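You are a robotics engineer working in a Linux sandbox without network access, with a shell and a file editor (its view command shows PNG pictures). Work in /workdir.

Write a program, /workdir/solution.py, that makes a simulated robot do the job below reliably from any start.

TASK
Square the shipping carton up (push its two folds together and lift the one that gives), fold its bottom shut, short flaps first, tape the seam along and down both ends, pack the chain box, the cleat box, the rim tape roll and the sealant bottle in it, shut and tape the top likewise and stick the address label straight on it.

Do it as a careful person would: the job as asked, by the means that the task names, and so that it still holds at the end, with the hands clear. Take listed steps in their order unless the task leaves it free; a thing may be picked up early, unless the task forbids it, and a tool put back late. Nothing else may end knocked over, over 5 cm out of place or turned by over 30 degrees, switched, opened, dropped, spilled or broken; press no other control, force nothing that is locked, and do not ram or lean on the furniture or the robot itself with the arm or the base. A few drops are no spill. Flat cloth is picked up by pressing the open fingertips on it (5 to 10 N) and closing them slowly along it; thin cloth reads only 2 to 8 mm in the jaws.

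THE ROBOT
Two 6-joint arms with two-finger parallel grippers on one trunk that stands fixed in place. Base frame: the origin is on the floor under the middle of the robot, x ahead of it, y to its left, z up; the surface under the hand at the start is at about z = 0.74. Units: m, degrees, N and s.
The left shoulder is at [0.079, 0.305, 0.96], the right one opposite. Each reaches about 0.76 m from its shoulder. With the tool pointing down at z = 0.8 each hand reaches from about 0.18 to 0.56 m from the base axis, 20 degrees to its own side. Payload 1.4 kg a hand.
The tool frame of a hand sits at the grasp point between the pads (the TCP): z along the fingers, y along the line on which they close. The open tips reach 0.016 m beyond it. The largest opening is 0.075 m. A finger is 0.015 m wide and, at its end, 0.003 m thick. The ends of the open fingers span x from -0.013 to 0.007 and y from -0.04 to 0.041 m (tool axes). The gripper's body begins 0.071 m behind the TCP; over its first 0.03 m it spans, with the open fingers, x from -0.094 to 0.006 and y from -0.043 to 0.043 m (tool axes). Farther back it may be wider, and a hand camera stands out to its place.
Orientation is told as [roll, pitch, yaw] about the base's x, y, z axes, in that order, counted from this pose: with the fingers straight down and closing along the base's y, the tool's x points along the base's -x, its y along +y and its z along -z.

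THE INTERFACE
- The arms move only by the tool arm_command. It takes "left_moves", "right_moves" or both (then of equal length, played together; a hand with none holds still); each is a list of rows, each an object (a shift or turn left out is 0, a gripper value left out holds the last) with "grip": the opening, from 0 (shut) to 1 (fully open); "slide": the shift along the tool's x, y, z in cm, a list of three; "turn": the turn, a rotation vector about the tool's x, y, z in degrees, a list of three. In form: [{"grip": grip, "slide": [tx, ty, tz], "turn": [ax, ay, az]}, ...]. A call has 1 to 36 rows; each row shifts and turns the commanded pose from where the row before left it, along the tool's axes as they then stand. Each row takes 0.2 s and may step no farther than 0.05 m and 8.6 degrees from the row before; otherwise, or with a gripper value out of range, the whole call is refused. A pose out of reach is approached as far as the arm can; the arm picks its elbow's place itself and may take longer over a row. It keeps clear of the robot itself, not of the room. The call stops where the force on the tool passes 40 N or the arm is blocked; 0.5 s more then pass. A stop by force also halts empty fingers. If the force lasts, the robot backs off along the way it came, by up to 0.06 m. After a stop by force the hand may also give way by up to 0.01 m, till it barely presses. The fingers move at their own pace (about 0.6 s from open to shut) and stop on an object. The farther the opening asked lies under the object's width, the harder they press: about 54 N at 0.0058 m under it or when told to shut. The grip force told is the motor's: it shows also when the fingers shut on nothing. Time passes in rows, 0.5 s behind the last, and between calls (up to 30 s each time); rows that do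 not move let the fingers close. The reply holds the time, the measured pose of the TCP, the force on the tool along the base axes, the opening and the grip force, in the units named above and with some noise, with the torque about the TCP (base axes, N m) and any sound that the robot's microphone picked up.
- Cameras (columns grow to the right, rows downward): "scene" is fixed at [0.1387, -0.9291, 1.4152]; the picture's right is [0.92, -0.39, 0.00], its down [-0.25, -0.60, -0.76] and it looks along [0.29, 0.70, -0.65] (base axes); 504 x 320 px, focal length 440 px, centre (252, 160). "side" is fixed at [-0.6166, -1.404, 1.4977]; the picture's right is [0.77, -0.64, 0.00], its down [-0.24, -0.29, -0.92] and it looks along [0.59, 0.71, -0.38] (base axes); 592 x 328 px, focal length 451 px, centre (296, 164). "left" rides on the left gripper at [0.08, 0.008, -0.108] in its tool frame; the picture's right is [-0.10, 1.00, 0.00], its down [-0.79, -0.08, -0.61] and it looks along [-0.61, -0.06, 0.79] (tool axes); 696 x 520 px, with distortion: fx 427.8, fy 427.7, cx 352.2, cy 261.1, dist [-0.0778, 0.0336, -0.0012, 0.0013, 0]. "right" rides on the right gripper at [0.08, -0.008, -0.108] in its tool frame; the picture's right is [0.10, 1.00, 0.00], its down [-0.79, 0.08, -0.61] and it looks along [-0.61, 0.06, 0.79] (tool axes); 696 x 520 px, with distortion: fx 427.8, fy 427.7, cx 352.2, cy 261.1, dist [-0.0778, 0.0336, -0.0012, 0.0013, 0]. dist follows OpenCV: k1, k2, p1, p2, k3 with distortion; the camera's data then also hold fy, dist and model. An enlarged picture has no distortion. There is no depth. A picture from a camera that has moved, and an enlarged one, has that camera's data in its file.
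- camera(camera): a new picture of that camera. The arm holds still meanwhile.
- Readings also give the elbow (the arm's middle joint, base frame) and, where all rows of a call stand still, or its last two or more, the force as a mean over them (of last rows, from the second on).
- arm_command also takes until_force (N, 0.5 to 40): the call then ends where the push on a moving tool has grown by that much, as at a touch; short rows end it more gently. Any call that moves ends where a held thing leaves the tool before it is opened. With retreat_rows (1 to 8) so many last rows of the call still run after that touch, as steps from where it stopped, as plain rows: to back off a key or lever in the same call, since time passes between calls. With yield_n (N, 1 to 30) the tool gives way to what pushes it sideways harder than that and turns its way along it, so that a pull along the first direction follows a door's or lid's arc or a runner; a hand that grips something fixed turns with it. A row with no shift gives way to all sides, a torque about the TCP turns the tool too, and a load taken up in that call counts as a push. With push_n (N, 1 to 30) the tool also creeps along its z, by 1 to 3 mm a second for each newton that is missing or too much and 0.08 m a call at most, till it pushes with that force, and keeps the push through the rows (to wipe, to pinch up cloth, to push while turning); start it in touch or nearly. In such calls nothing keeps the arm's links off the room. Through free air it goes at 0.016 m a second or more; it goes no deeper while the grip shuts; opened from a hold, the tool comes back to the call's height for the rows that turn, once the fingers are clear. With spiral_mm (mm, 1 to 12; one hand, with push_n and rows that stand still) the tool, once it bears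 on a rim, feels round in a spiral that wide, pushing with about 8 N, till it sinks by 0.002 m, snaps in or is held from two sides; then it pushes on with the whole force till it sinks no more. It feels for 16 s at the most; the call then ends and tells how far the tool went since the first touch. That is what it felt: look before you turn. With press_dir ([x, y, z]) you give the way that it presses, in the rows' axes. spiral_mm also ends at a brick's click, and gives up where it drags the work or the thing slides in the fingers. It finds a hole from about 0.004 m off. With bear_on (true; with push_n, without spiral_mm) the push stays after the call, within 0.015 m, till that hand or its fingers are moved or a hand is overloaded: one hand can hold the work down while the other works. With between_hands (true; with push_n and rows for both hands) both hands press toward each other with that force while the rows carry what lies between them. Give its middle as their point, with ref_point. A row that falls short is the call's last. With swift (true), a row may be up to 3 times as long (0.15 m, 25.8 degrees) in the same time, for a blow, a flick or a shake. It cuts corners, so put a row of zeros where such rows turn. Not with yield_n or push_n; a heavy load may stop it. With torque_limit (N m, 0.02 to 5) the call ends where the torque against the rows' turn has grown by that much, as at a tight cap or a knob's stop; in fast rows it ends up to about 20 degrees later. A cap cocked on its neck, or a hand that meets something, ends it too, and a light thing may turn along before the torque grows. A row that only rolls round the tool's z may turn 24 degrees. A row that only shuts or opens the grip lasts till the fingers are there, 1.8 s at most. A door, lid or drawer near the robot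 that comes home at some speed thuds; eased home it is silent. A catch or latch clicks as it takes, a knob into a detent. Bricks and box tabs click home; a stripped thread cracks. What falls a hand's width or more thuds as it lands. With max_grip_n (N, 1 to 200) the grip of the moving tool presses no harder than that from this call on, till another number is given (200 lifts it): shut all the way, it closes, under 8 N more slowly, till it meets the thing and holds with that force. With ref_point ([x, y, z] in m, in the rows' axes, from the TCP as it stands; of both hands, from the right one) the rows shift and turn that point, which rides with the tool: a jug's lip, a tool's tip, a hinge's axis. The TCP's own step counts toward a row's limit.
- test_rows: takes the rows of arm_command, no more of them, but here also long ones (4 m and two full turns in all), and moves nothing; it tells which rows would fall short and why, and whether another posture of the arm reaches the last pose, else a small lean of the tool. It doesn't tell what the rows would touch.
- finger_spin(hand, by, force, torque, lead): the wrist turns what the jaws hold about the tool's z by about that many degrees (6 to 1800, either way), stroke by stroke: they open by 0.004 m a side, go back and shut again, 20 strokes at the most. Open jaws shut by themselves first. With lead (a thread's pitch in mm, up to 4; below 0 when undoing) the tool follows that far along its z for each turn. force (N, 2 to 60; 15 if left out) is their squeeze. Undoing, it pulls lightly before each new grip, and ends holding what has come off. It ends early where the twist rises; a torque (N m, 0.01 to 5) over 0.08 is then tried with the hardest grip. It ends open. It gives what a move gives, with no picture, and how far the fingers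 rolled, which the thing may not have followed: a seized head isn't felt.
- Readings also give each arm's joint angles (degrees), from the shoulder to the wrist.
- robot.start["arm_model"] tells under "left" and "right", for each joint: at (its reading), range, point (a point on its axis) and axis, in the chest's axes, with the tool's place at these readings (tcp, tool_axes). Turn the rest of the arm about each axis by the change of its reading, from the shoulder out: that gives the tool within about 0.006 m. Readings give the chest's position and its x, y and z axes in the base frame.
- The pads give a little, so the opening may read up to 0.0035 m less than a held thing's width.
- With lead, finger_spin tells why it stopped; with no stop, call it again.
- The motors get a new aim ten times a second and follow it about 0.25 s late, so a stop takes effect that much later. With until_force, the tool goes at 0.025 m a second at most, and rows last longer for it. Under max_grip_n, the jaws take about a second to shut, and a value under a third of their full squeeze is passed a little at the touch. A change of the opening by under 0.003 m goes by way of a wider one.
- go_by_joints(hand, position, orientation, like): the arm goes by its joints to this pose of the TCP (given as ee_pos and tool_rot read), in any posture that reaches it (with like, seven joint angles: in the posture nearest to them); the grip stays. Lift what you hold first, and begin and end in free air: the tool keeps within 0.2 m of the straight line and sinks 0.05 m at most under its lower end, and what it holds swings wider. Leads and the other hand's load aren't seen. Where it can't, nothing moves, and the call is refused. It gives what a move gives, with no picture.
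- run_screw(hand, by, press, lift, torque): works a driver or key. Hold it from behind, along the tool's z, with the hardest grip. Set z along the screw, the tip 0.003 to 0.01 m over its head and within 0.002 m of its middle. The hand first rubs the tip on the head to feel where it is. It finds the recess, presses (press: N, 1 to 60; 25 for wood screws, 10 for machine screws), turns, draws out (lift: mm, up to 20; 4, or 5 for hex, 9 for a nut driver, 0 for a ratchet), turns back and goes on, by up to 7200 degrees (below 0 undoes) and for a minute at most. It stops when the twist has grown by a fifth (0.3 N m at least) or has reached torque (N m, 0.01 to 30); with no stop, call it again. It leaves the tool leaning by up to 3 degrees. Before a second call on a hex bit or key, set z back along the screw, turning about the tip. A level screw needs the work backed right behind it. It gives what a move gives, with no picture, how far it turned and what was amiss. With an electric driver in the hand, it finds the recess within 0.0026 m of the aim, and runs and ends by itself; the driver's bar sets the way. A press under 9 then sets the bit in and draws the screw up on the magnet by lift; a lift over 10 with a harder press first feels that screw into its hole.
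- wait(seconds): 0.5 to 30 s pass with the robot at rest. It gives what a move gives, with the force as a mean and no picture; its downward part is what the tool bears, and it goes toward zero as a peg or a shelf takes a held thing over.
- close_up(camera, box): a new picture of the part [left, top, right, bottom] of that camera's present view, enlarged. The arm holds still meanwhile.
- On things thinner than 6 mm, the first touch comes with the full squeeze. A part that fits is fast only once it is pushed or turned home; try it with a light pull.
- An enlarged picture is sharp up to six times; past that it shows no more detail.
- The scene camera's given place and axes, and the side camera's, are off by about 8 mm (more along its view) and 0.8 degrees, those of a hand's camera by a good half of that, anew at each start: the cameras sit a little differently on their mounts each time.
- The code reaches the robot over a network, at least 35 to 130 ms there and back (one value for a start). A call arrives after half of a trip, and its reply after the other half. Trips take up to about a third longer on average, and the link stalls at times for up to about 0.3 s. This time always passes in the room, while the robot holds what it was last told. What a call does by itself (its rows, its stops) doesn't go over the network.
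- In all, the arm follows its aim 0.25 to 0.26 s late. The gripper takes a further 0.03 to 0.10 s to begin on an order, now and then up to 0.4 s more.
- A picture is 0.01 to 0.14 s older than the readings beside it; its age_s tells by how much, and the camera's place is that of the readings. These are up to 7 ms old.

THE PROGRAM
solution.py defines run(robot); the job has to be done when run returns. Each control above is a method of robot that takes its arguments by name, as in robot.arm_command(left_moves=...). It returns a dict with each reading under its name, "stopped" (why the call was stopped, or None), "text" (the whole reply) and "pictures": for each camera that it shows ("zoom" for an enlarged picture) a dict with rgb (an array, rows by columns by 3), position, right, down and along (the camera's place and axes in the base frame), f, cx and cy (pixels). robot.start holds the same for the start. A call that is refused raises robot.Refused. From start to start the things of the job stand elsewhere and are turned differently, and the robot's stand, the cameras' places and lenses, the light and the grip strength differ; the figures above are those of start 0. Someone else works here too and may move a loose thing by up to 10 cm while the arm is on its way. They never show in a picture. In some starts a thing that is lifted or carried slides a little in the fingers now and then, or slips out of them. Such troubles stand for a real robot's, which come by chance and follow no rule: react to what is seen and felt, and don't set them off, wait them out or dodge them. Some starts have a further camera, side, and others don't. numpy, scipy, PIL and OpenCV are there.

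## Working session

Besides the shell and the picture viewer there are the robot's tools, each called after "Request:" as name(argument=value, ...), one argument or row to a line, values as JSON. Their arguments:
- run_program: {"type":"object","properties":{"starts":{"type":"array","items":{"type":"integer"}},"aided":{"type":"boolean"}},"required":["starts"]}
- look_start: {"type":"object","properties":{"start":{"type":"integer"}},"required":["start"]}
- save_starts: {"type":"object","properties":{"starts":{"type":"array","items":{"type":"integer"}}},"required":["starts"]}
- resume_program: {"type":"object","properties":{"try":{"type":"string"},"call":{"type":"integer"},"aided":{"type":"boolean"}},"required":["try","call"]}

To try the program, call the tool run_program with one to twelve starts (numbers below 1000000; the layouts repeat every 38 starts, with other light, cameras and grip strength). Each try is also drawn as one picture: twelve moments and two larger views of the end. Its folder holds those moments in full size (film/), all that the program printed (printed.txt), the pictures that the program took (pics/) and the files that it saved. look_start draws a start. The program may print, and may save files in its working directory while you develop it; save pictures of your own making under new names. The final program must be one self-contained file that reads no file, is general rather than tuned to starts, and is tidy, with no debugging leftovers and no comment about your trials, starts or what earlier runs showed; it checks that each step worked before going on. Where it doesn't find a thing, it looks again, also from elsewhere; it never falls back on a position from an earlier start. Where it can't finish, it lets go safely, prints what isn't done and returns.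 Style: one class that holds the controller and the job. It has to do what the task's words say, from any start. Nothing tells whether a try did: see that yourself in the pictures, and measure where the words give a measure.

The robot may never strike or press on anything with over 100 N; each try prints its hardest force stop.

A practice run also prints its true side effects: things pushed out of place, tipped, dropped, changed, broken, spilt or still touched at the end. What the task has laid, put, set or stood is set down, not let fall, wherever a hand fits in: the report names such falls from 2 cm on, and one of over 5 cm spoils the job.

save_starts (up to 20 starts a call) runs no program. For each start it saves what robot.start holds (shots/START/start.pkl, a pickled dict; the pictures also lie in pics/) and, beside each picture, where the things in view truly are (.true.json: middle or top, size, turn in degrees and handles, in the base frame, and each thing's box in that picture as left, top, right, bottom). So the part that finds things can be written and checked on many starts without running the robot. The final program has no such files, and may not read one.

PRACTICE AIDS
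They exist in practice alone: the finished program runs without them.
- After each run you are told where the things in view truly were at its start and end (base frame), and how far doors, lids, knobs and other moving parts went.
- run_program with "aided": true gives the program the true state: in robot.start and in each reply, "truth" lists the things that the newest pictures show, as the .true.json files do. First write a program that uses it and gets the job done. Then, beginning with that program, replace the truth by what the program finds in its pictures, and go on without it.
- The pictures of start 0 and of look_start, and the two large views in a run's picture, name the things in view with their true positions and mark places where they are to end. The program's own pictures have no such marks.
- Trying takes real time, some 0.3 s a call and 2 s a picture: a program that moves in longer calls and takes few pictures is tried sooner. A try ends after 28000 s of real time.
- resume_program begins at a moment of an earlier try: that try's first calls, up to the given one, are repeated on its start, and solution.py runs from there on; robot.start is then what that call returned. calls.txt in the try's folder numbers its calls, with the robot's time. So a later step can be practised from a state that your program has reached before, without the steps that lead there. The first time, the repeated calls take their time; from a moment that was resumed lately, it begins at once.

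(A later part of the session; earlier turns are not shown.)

```bash
cd /workdir; sed -n 1,520p job.py
```

```text
"""Erects a shipping carton, tapes its bottom, packs it, tapes its top and labels it."""
import contextlib
import functools
import itertools
import math
from types import SimpleNamespace

import cv2
import numpy as np
from scipy.ndimage import gaussian_filter1d
from scipy.spatial.distance import cdist
from scipy.spatial.transform import Rotation

X, Y, Z = np.eye(3)
HANDS = ('left', 'right')
SIDE = {'left': 1, 'right': -1}
NONE = np.zeros(3)

# Arm: link lengths, joint ranges, joint stiffness (N m per radian) and how much each joint moves the hand.
UPPER, FORE, WRIST, PALM, ASIDE, CRANK = 0.264, 0.2521, 0.074, 0.1663, 0.044, 13.77
LOW = np.array([-148., -88, 2, -88, 2, -118])
HIGH = np.array([173., 118, 175, 88, 178, 118])
STIFFNESS = np.array([80., 80, 80, 10, 10, 10])
SWAY = np.array([1, 1, 0.8, 0.5, 0.4, 0.2])
TRAIL = 14
# Balls around the wrist's motor and the forearm: metres along the motor's axis, shares of the wrist and of the forearm, radius.
ARM_BALLS = np.array([[0.04, 0, 0, 0.035], [0.068, 0, 0, 0.035], *([0, 1, share / 5, 0.045] for share in range(6))])
# The plate that carries the arms, and the mast on it: centre, axes, half sizes.
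TRUNK = [(np.array([0.04, 0, 0.8]), np.eye(3), np.array([0.125, 0.45, 0.065])), (np.array([-0.05, 0, 1.3]), np.eye(3), np.array([0.04, 0.04, 0.5]))]
DOWN = np.diag([-1., 1, -1])
TIP, CORNER = np.array([-0.003, 0, 0.016]), np.array([0.005, 0.003, 0.016])

# Carton: half length and half width between the walls' middles, wall height, flap length.
LONG, SHORT, WALL, FLAP, BOARD = 0.105, 0.0765, 0.106, 0.075, 0.003
TABLE, CELL, CARD_SPACING = 0.74, 0.005, 0.72
TABLE_TOP = np.array([0.6, 0, TABLE - 0.05]), np.eye(3), np.array([0.45, 1.5, 0.05])
SPOT, SEAM = np.array([0.41, -0.15, TABLE]), 135
HANDOVER = np.array([0.34, 0.05, TABLE])
FLAPS = (('left', False), ('right', False), ('left', True), ('right', True))

# How the hands lean (see tool, told from the seam) while they fold the flaps, by the flaps' angle.
SHORT_LEANS = {'left': {0: (-40, 0, 0), 100: (-48, 0, 0), 150: (-24, -2, 0)},
               'right': {0: (12, 33, 136), 100: (22, 18, 136), 135: (26, 16, 148), 150: (20, 15, 152)}}
LONG_LEANS = {'left': {0: (-46, -26, -26), 90: (-42, -22, -26)}, 'right': {0: (5, 48, 130), 90: (5, 47, 145)}}
PIVOT_LEANS = {'left': (-50, 0, -45), 'right': (24, 42, 0)}

# Standing up: share of the way and of the turn, lift, tilt of the carton, pitch of the hand.
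STANDING_UP = ((0, 0, 0, 0, 30), (0.05, 0, 0, 15, 33), (0.25, 0.1, 0.01, 30, 42), (0.6, 0.5, 0.015, 42, 53),
               (1, 1, 0.012, 52, 63), (1, 1, 0, 62, 68), (1, 1, 0, 78, 74), (1, 1, 0, 90, 80))
# Laying down: the fingertips' place across the seam, their height, their squeeze and their distance from the walls.
LAYING_DOWN = ((-0.04, 0.118, 0), (-0.04, 0.118, 6), (-0.03, 0.17, 6), (-0.015, 0.2, 6), (0.015, 0.195, 6), (0.03, 0.116, 6),
               (0.03, 0.118, 0), (0.03, 0.13, 0, 0.03))

# Goods: half sizes, weight, and how far under their top the fingertips take them.
GOODS = {'chain box': (np.array([0.0525, 0.025, 0.014]), 2, 0.014), 'cleat box': (np.array([0.035, 0.0225, 0.013]), 0.8, 0.013),
         'rim tape roll': (np.array([0.028, 0.028, 0.0135]), 0.3, 0.013), 'sealant bottle': (np.array([0.018, 0.018, 0.037]), 0.6, 0.032)}
ROUND = ('rim tape roll', 'sealant bottle')
# How they go in: the fingertips' place along and across the seam, the hand's lean and turn, and the grip's offset from the middle.
PACKING = {'chain box': (0.036, 0.022, 15, -13, -0.003), 'cleat box': (-0.058, 0.008, 18, 175, 0),
           'rim tape roll': (0.043, -0.04, 6, 83, 0.001), 'sealant bottle': (-0.012, -0.048, 3, 88, 0.001)}

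# Tape gun, in its own axes (x from the handle to the roller, z up as it lies): where it is held, its roller and its bulk.
GUN_GRASP, ROLLER, ROLLER_RADIUS = np.array([-0.07, -0.017, 0]), np.array([0.1415, -0.051, 0]), 0.012
GUN_SAG = 0.0085
GUN_HOLD = Rotation.from_euler('xy', [180, -25], degrees=True).as_matrix()
GUN_BALLS = np.array([[-0.14, -0.017, 0, 0.02], [-0.11, -0.017, 0, 0.02], [-0.04, -0.017, 0, 0.02], [0.036, 0.009, 0, 0.058],
                      [0.1, -0.025, 0, 0.03], [0.1415, -0.051, -0.016, 0.015], [0.1415, -0.051, 0.016, 0.015]])

# Label: the fingertips' distance from its middle and their height, as they peel it off and as they lay it on.
PEELING = ((0.082, 0.005), (0.057, 0), (0.042, 0), (0.045, 0.01), (0.052, 0.04), (0.062, 0.09))
LAYING = ((0.011, 0.09), (0.011, 0.07), (0.024, 0.055), (0.034, 0.035), (0.039, 0.011))

# Colours: hue angle and its leeway, and half of the usual strength, in the plane of log(red / green) and log(blue / green).
COLOURS = {'brown': (-55, 20, 0.26), 'yellow': (-79, 12, 0.7), 'red': (-3, 25, 0.55), 'blue': (140, 28, 0.4), 'green': (-150, 30, 0.35)}
# How far a camera's model may be off: joints (degrees), mount (mm and degrees) and the arm's base (mm).
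ARM_DOUBT = np.array([0.6, 0.5, 0.5, 2.7, 1.6, 3, 0.8, 0.4, 1.2, 0.3, 0.3, 0.3, 11, 4, 4])
FIXED_DOUBT = np.array([0, 0, 0, 0, 0, 0, 10, 10, 10, 0.7, 0.7, 0.7, 0, 0, 0])


def unit(v):
    return np.asarray(v, float) / math.hypot(*v)


def sin(degrees):
    return math.sin(math.radians(degrees))


def cos(degrees):
    return math.cos(math.radians(degrees))


def heading(azimuth):
    return np.array([cos(azimuth), sin(azimuth), 0.])


def azimuth(v):
    return math.degrees(math.atan2(v[1], v[0]))


def wrap(angle, period=360):
    return (angle + period / 2) % period - period / 2


def cross(a, b):
    return np.array([a[1] * b[2] - a[2] * b[1], a[2] * b[0] - a[0] * b[2], a[0] * b[1] - a[1] * b[0]])


def spin(vector):
    """Rotation matrix for a rotation vector in degrees."""
    return cv2.Rodrigues(np.radians(np.asarray(vector, float)))[0]


def turn(axis, degrees):
    return spin(unit(axis) * degrees)


def turn_between(a, b):
    """Rotation vector, in degrees and in the axes of a, that takes frame a to frame b."""
    return Rotation.from_matrix(a.T @ b).as_rotvec(degrees=True)


def frame(z, x):
    z = unit(z)
    x = unit(x - z * np.dot(x, z))
    return np.array([x, cross(z, x), z]).T


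def tool(bearing, along, across, camera):
    """Tool axes: the fingers lean along a bearing and to the right of it; the camera's side is turned from it."""
    lean = heading(bearing) * along + heading(bearing - 90) * across
    return spin(cross(lean, Z)) @ frame(-Z, heading(bearing + camera))


def blend(table, key):
    """The row of a table {key: values} at this key, interpolated."""
    return [np.interp(key, list(table), column) for column in zip(*table.values())]


def forward(hand, q):
    """Joint points, joint axes, TCP and tool axes for six joint angles."""
    side = SIDE[hand]
    out = heading(-side * q[0])
    across = np.array([-out[1], out[0], 0])
    upper, fore, wrist = (out * sin(a) + Z * cos(a) for a in (q[1], q[1] + q[2] - CRANK, q[1] + q[2] + q[3]))
    base = np.array([0.06, 0.3 * side, 0.96])
    shoulder = base + 0.02 * out
    elbow = shoulder + UPPER * upper
    pitch = elbow + FORE * fore
    yaw = pitch + WRIST * wrist
    axis = cross(across, wrist)
    z = wrist * sin(q[4]) - side * across * cos(q[4])
    x = axis * cos(q[5]) - side * cross(z, axis) * sin(q[5])
    return (np.array([base, shoulder, elbow, pitch, yaw, yaw]),
            np.array([-side * Z, across, across, across, -side * axis, -side * z]),
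            yaw + PALM * z + ASIDE * x, np.array([x, cross(z, x), z]).T)


def inverse(hand, tcp, axes):
    """Joint angles for a pose of the TCP, and how many degrees they keep from their limits."""
    side = SIDE[hand]
    x, z = axes[:, 0], axes[:, 2]
    yaw = tcp - ASIDE * x - PALM * z - [0.06, 0.3 * side, 0.96]
    out = unit([yaw[0], yaw[1], 0])
    across = np.array([-out[1], out[0], 0])
    wrist = unit(z - across * (z @ across))
    pitch = yaw - WRIST * wrist
    ahead, up = pitch @ out - 0.02, pitch[2]
    span = math.hypot(ahead, up)
    bend = math.degrees(math.acos(min(max((span ** 2 - UPPER ** 2 - FORE ** 2) / (2 * UPPER * FORE), -1), 1)))
    lean = azimuth([up, ahead]) - azimuth([UPPER + FORE * cos(bend), FORE * sin(bend)])
    axis = cross(across, wrist)
    q = np.array([-side * azimuth(out), lean, bend + CRANK, wrap(azimuth([wrist[2], wrist @ out]) - lean - bend - CRANK),
                  90 + side * azimuth([z @ wrist, z @ across]), -side * azimuth([axis @ x, cross(axis, x) @ z])])
    return q, min(*(q - LOW), *(HIGH - q), bend - 15 - 1000 * max(span - UPPER - FORE, 0))


def hand_balls(opening):
    """Balls (x, y, z, radius in tool axes) that fill the gripper; the first 30 are the fingers."""
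    balls = []
    for s in (1, -1):
        y = s * opening / 2
        balls += [np.linspace([0.001, y + s * 0.005, -0.004, 0.004], [-0.006, y + s * 0.012, -0.065, 0.012], 5),
                  np.linspace([-0.03, y + s * 0.005, 0, 0.004], [-0.088, y + s * 0.012, -0.055, 0.012], 6),
                  [[-0.04, y + s * 0.012, -0.05, 0.012]], [[x, y + s * 0.002, z, 0.002] for x, z in ((0.003, 0.014), (-0.009, 0.014), (-0.017, 0.008))]]
    balls += [np.linspace([-0.012, y, -0.075, 0.016], [-0.083, y, -0.075, 0.016], 4) for y in (-0.03, 0, 0.03)]
    balls += [np.linspace([-0.046, 0, -0.11, 0.031], [-0.046, 0, -0.18, 0.031], 3), [[-0.085, 0, -0.098, 0.016]],
              np.linspace([0, 0, -0.124, 0.007], [0.06, 0, -0.124, 0.007], 4), [[0.085, 0, -0.121, 0.02]]]
    return np.vstack(balls)


def arm_balls(hand, q, held):
    """The balls of the hand (held, in tool axes), the wrist and the forearm in the base frame."""
    points, joint_axes, tcp, axes = forward(hand, q)
    balls = np.concatenate([held, ARM_BALLS])
    balls[:len(held), :3] = tcp + held[:, :3] @ axes.T
    balls[len(held):, :3] = points[4] + ARM_BALLS[:, :3] @ [SIDE[hand] * joint_axes[4], points[3] - points[4], points[2] - points[3]]
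    return balls


def pillar(hand, q):
    """The balls of an arm's base and upper arm."""
    points = forward(hand, q)[0]
    return np.insert(np.vstack([points[0] - Z * 0.06, np.linspace(points[1], points[2], 7)]), 3, 0.045, axis=1)


def box_gaps(balls, boxes):
    """How far each ball is from the nearest of the boxes (centres, axes, half sizes)."""
    centres, axes, halves = boxes
    out = np.abs(axes.transpose(0, 2, 1) @ (balls[:, :3].T - centres[..., None])) - halves[..., None]
    return (np.sqrt((np.maximum(out, 0) ** 2).sum(1)) + np.minimum(out.max(1), 0)).min(0) - balls[:, 3]


def ball_gap(a, b):
    return (cdist(a[:, :3], b[:, :3]) - a[:, 3:] - b[:, 3]).min()


def hidden(points, eye, boxes):
    """Which of the points one of the boxes hides from an eye."""
    rays = points[:, None] + unit(eye - points.mean(0)) * np.arange(0.012, min(np.linalg.norm(eye - points[0]), 0.3), 0.012)[:, None]
    return box_gaps(np.insert(rays.reshape(-1, 3), 3, 0.004, axis=1), boxes).reshape(len(points), -1).min(1) < 0


def block(x, y, z):
    return np.array(list(itertools.product(x, y, z)), float)


def drum(radius, z, x=0., y=0.):
    return np.array([[x + radius * cos(a), y + radius * sin(a), end] for end in z for a in range(0, 360, 20)])


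def flat_shape():
    """The flat carton from the middle of its lower long wall; x runs to the right fold."""
    layers = (((-0.105, 0.105), 0.128, 0), ((0.105, 0.255), 0.124, 0.0035), ((-0.105, 0.045), 0.124, 0.0045), ((0.045, 0.255), 0.128, 0.0095))
    return [part for (a, b), tip, z in layers
            for part in (block((a, b), (-0.053, 0.053), (z, z + BOARD)), block((a + BOARD, b - BOARD), (-tip, tip), (z, z + BOARD)))], []


def carton_shape(foot, skew, sway, *angles):
    """The open carton on flaps of length foot, x along the seam; angles of the left and right short and long flaps."""
    ends, sides = X * LONG, (Y * cos(skew) + X * sin(skew)) * SHORT
    corners = np.array([ends * a * (1 + BOARD / 2 / LONG) + sides * b * (1 + BOARD / 2 / SHORT) for a in (1, -1) for b in (1, -1)])
    top = Y * sway + Z * (foot + WALL + 0.001)
    parts = [np.vstack([corners, corners + Y * sway + Z * foot, corners + top])]
    for angle, out, edge, low in zip(angles, (ends, -ends, -sides, sides), (sides, sides, ends, ends), (0.004, 0.004, 0, 0)):
        along, normal = Z * cos(angle) - unit(out) * sin(angle), unit(out) * cos(angle) + Z * sin(angle)
        parts.append(top - Z * low + out + block((-1, 1), (0, FLAP), (-BOARD / 2, BOARD / 2)) @ np.array([edge - unit(edge) * BOARD, along, normal]))
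    return parts, []


def box_shape(name):
    """One of the boxes, which have a white stripe along an edge of their top."""
    x, y, z = np.outer(GOODS[name][0] - [0, 0.0007, 0.0012], (-1, 1))
    stripe = y[0] + 0.004
    return [block(x, (stripe, y[1]), z), block(x, (y[0], y[0] + 0.0003), z)], [block(x, (y[0], stripe), (z[1], z[1] + 0.0003))]


def bottle_shape():
    return ([drum(0.01, (0.025, 0.037)), drum(0.018, (0.003, 0.01)), drum(0.018, (-0.03, -0.026))],
            [drum(0.018, (-0.037, -0.03)), drum(0.018, (-0.026, 0.003)), np.vstack([drum(0.018, (0.01, 0.015)), drum(0.01, [0.025])])])


def finger_shape(opening):
    blade = [[0.005, 0, 0.016], [0.005, 0.0025, 0.016], [-0.0055, 0, 0.014], [-0.048, 0, -0.035], [0.007, 0.008, -0.02], [0.007, 0, -0.047]]
    wedge = [[0.007, 0, 0.003], [0.006, 0.0305, -0.068], [0.006, 0, -0.068], [-0.06, 0, -0.068]]
    return [(np.array(part) + Y * opening / 2) * [1, side, 1] for part in (blade, wedge) for side in (1, -1)], []


LABEL = block((-0.038, 0.038), (-0.057, 0.057), [0])
# What can be found in pictures: its colour, and a function that gives its convex parts of that colour and its other parts.
SHAPES = {
    'flat carton': ('brown', flat_shape), 'carton': ('brown', carton_shape), 'sealant bottle': ('green', bottle_shape),
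    'fingers': ('black', finger_shape), 'card': ('white', lambda: ([block((0, 0.306), (-0.21, 0.21), (-0.003, 0))], [])),
    'chain box': ('blue', lambda: box_shape('chain box')), 'cleat box': ('red', lambda: box_shape('cleat box')),
    'rim tape roll': ('yellow', lambda: ([drum(0.0275, (-0.0135, 0.0135))], [])),
    'tape gun': ('red', lambda: ([block((-0.151, -0.023), (-0.0275, -0.0075), (-0.014, 0.016)), drum(0.0354, (0.024, 0.026), 0.0364, 0.01)],
                                 [drum(0.055, (-0.025, 0.024), 0.0364, 0.01)])),
    'address label': ('white', lambda: ([LABEL], [block((-0.06, 0.06), (-0.034, 0.084), (-0.075, 0))])),
    'loose label': ('white', lambda: ([LABEL], []))}


def axes_of(pose):
    """A pose is x, y, z, yaw, pitch and roll, and then whatever else the thing's shape depends on."""
    return spin(Z * pose[3]) @ spin(Y * pose[4]) @ spin(X * pose[5])


def doubt_of(name, pose):
    """How far the pose of a thing that stands on the table may be off; a round one has no yaw to be found."""
    doubt = np.array([0.02, 0.02, 0.0005, 10, 0, 0, 0, 5, 0.002, 4, 4, 4, 4])[:len(pose)]
    doubt[3] *= name not in ROUND or pose[4] != 0
    return doubt


def solids(name, pose):
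    """The corners of a thing's parts in the base frame, and for each part its range of them and whether it has the thing's colour."""
    painted, plain = SHAPES[name][1](*pose[6:])
    ends = np.cumsum([0, *map(len, painted + plain)])
    return pose[:3] + np.vstack(painted + plain) @ axes_of(pose).T, [(a, b, i < len(painted)) for i, (a, b) in enumerate(zip(ends, ends[1:]))]


def bounds(name, pose):
    """Boxes (centre, axes, half sizes) that enclose a thing's parts."""
    boxes = []
    if name == 'carton':
        top = pose[6] + WALL
        for angle, out, width in zip(pose[9:], (X * LONG, -X * LONG, -Y * SHORT, Y * SHORT), (SHORT, SHORT, LONG, LONG)):
            along = Z * cos(angle) - unit(out) * sin(angle)
            boxes += [(out + Z * top / 2, frame(Z, out), np.array([BOARD, width, top / 2])),
                      (out + Z * top + along * FLAP / 2, frame(along, unit(out) + Z), np.array([BOARD, width, FLAP / 2]))]
    else:
        parts = sum(SHAPES[name][1](), [])
        boxes = [((part.max(0) + part.min(0)) / 2, np.eye(3), np.ptp(part, axis=0) / 2)
                 for part in (parts if len(parts) < 4 else [np.vstack(parts)])]
    axes = axes_of(pose)
    return [(pose[:3] + axes @ centre, axes @ own, half) for centre, own, half in boxes]


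def stack(boxes):
    return [np.array(part) for part in zip(*boxes)]


def goods_balls(name, pose):
    """Balls that roughly fill one of the goods."""
    half = GOODS[name][0]
    return np.insert(pose[:3] + block(*np.outer(half - min(half), (-1, 0, 1))) @ axes_of(pose).T, 3, min(half), axis=1)


def pixels(view, place, points):
    """Where points show in a view whose camera has this place and these axes."""
    seen = (points - place[0]) @ place[1]
    x, y = np.moveaxis(seen[..., :2] / np.maximum(seen[..., 2:], 0.01), -1, 0)
    k1, k2, p1, p2 = view.distortion
    r = np.minimum(x * x + y * y, 2)
    gain = 1 + k1 * r + k2 * r * r
    return np.stack([x * gain + 2 * p1 * x * y + p2 * (r + 2 * np.minimum(x * x, 2)),
                     y * gain + 2 * p2 * x * y + p1 * (r + 2 * np.minimum(y * y, 2))], -1) * view.focal + view.centre


def sample(image, spots):
    """The image at these places (rows of them); nothing outside it."""
    return cv2.remap(image, spots.astype(np.float32), None, cv2.INTER_LINEAR)


def paint(image, spots, value):
    cv2.fillConvexPoly(image, cv2.convexHull(np.clip(spots * 16, -1e6, 1e6).round().astype(np.int32)), value, shift=4)


def render(size, spots, corners, parts, eye):
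    """A picture with 2 where a thing shows its colour, 1 where it shows its other parts and 0 elsewhere."""
    image = np.zeros(size, np.uint8)
    for a, b, painted in sorted(parts, key=lambda part: -np.linalg.norm(corners[part[0]:part[1]].mean(0) - eye)):
        paint(image, spots[a:b], 1 + painted)
    return image


def colour_map(view, colour):
    """From 0 to 1, how much each pixel has this colour."""
    if colour == 'black':
        return np.clip(1.3 - 1.3 * view.rgb.mean(2, dtype=np.float32) / view.brightness, 0, 1)
    if colour == 'white':
        return np.clip(0.5 + np.log(view.rgb.mean(2, dtype=np.float32) / view.brightness + 0.01), 0, 1)
    hue, leeway, half = COLOURS[colour]
    red, blue = view.tint.astype(np.float32)
    along, aside = red * float(cos(hue)) + blue * float(sin(hue)), blue * float(cos(hue)) - red * float(sin(hue))
    return np.clip(along / (2 * half), 0, 1) * np.clip(3 - 2.5 * np.abs(aside) / (np.abs(along) * float(np.radians(leeway)) + 0.03), 0, 1)


Trouble = RuntimeError


class Packer:
    """The controller of both arms and the steps of the job."""

    def __init__(self, robot):
        self.robot = robot
        self.reading = robot.start
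        self.errors = {camera: np.zeros(15) for camera in robot.start['pictures']}
        self.mount = dict.fromkeys(HANDS, NONE)
        self.point = {hand: TIP for hand in HANDS}
        self.load = {hand: (0, NONE) for hand in HANDS}
        self.cargo = {hand: np.zeros((0, 4)) for hand in HANDS}
        self.things = {}
        self.fixtures = [TABLE_TOP]
        self.lenses = {}
        self.front = self.bare = self.gun_home = None
        self.adrift = set()
        self.heard, self.failures = '', 0
        self.random = np.random.default_rng(0)
        self.sent = {hand: self.read_pose(hand) for hand in HANDS}
        self.goal = {hand: (*self.pose(hand), NONE) for hand in HANDS}

    # ---- arms ----

    def call(self, control, **arguments):
        try:
            reply = getattr(self.robot, control)(**arguments)
        except self.robot.Refused as refusal:
            raise Trouble(f'the robot refused a move: {refusal}') from refusal
        self.heard += ''.join(line for line in reply.get('text', '').splitlines() if 'heard' in line)
        if 'left_ee_pos' in reply:
            self.reading = reply
        return reply

    def read_pose(self, hand):
        turned = Rotation.from_euler('xyz', self.reading[hand + '_tool_rot'], degrees=True)
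        return np.array(self.reading[hand + '_ee_pos']), turned.as_matrix() @ DOWN

    def opening(self, hand):
        return self.reading[hand + '_grip_width']

    def joints(self, hand):
        return inverse(hand, *self.read_pose(hand))[0] + self.errors[hand][:6]

    def place(self, hand, q):
        """Working point and tool axes at these joint angles."""
        _, _, tcp, axes = forward(hand, q)
        return tcp + self.errors[hand][12:] / 1000 + axes @ self.point[hand], axes

    def pose(self, hand):
        return self.place(hand, self.joints(hand))

    def solve(self, hand, point, axes):
        return inverse(hand, point - axes @ self.point[hand] - self.errors[hand][12:] / 1000, axes)

    def margin(self, hand, poses):
        return min(self.solve(hand, *pose[:2])[1] for pose in poses)

    def work_with(self, hand, point):
        """Makes another point, given in tool axes, the one that poses refer to."""
        at, axes, force = self.goal[hand]
        self.goal[hand] = (at + axes @ (point - self.point[hand]), axes, force)
        self.point[hand] = point

    def levers(self, hand, q):
        """Joint torques per newton at the working point, and those that bear the load."""
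        points, joint_axes, tcp, axes = forward(hand, q)
        weight, centre = self.load[hand]
        return (np.cross(joint_axes, tcp + axes @ self.point[hand] - points),
                np.cross(joint_axes, tcp + axes @ centre - points)[:, 2] * weight)

    def aim(self, hand, point, axes, force):
        """The pose to command so that the soft joints hold the hand here, pressing with force."""
        q, _ = self.solve(hand, point, axes)
        levers, bearing = self.levers(hand, q)
        q = q - self.errors[hand][:6] + np.clip(np.degrees((levers @ force + bearing) / STIFFNESS), -TRAIL, TRAIL)
        return forward(hand, np.clip(q, LOW + 1, HIGH - 1))[2:]

    def felt(self, hand):
        """The force with which the hand presses, from how far its joints trail the command."""
        q = self.joints(hand)
        levers, bearing = self.levers(hand, q)
        trail = inverse(hand, *self.sent[hand])[0] + self.errors[hand][:6] - q
        trust = 1 / np.array([0.4, 0.6, 0.6, 0.12, 0.08, 0.05])
        return np.linalg.lstsq(levers * trust[:, None], (np.radians(trail) * STIFFNESS - bearing) * trust, rcond=None)[0]

    @staticmethod
    def between(starts, ends, step, swing):
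        """Cuts the ways of the hands from one pose and force to the next into equally many pieces."""
        turns = {hand: turn_between(starts[hand][1], ends[hand][1]) for hand in ends}
        count = max(max(np.linalg.norm(ends[hand][0] - starts[hand][0]) / step, np.linalg.norm(turns[hand]) / swing,
                        np.linalg.norm(ends[hand][2] - starts[hand][2]) / 3) for hand in ends)
        count = max(int(np.ceil(count - 1e-6)), 1)
        return [{hand: (starts[hand][0] * (1 - a) + ends[hand][0] * a,
                        starts[hand][1] @ spin(turns[hand] * a),
                        starts[hand][2] * (1 - a) + ends[hand][2] * a) for hand in ends}
                for a in np.arange(1, count + 1) / count]

    def move(self, ways, step=0.03, swing=7, grip=None, **options):
        """Plays lists of (point, axes, force) for one or both hands."""
        rows = {hand: [] for hand in ways}
        for stage in zip(*ways.values()):
            ends = {hand: (np.asarray(s[0], float), s[1], np.asarray(s[2], float) if len(s) > 2 else NONE)
                    for hand, s in zip(ways, stage)}
            for piece in self.between(self.goal, ends, step, swing):
                self.goal.update(piece)
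                aims = {hand: (*self.aim(hand, *piece[hand]), NONE) for hand in ways}
                for row in self.between({hand: (*self.sent[hand], NONE) for hand in ways}, aims, 0.049, 8.5):
                    for hand, (tcp, axes, _) in row.items():
                        before, before_axes = self.sent[hand]
                        rows[hand].append({'slide': (before_axes.T @ (tcp - before) * 100).tolist(),
                                           'turn': turn_between(before_axes, axes).tolist()})
                        self.sent[hand] = tcp, axes
        for hand, opening in (grip or {}).items():
            rows[hand][0]['grip'] = opening
        for first in range(0, max(map(len, rows.values())), 36):
            moves = {hand + '_moves': rows[hand][first:first + 36] for hand in ways}
            self.command(**moves, **options)

    def command(self, **arguments):
        reply = self.call('arm_command', **arguments)
        if reply['stopped'] or 'out of reach' in reply['text']:
            self.recover()
            raise Trouble(f'the arms stopped: {reply["stopped"] or "out of reach"}')

    def recover(self):
        """After a stop, works out from the motors' effort where the hands are now commanded to be."""
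        self.call('wait', seconds=1)
        self.adrift = set(HANDS)
        for hand in HANDS:
            q = inverse(hand, *self.read_pose(hand))[0]
            points, joint_axes, tcp, _ = forward(hand, q)
            effort = (np.cross(joint_axes, tcp - points) @ self.reading[hand + '_wrist_force']
                      + joint_axes @ self.reading[hand + '_ft_torque'])
            self.sent[hand] = forward(hand, q - np.degrees(effort / STIFFNESS))[2:]
            self.goal[hand] = (*self.pose(hand), self.felt(hand))

    def go(self, hand, point, axes=None, force=NONE, **options):
        self.move({hand: [(point, self.goal[hand][1] if axes is None else axes, force)]}, **options)

    def shift(self, hand, by, **options):
        point, axes, force = self.goal[hand]
        self.go(hand, point + by, axes, force, **options)

    def lag(self, hand, way):
        """How far the hand lags behind its goal along this way, and the force that would make up for it."""
        lag = (self.goal[hand][0] - self.pose(hand)[0]) @ way
        return lag, lag / np.sum((self.levers(hand, self.joints(hand))[0] @ way) ** 2 / STIFFNESS)

    def settle(self, hand, within=0.002):
        """Makes up for sag and friction till the hand is where it is meant to be."""
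        for _ in range(3):
```

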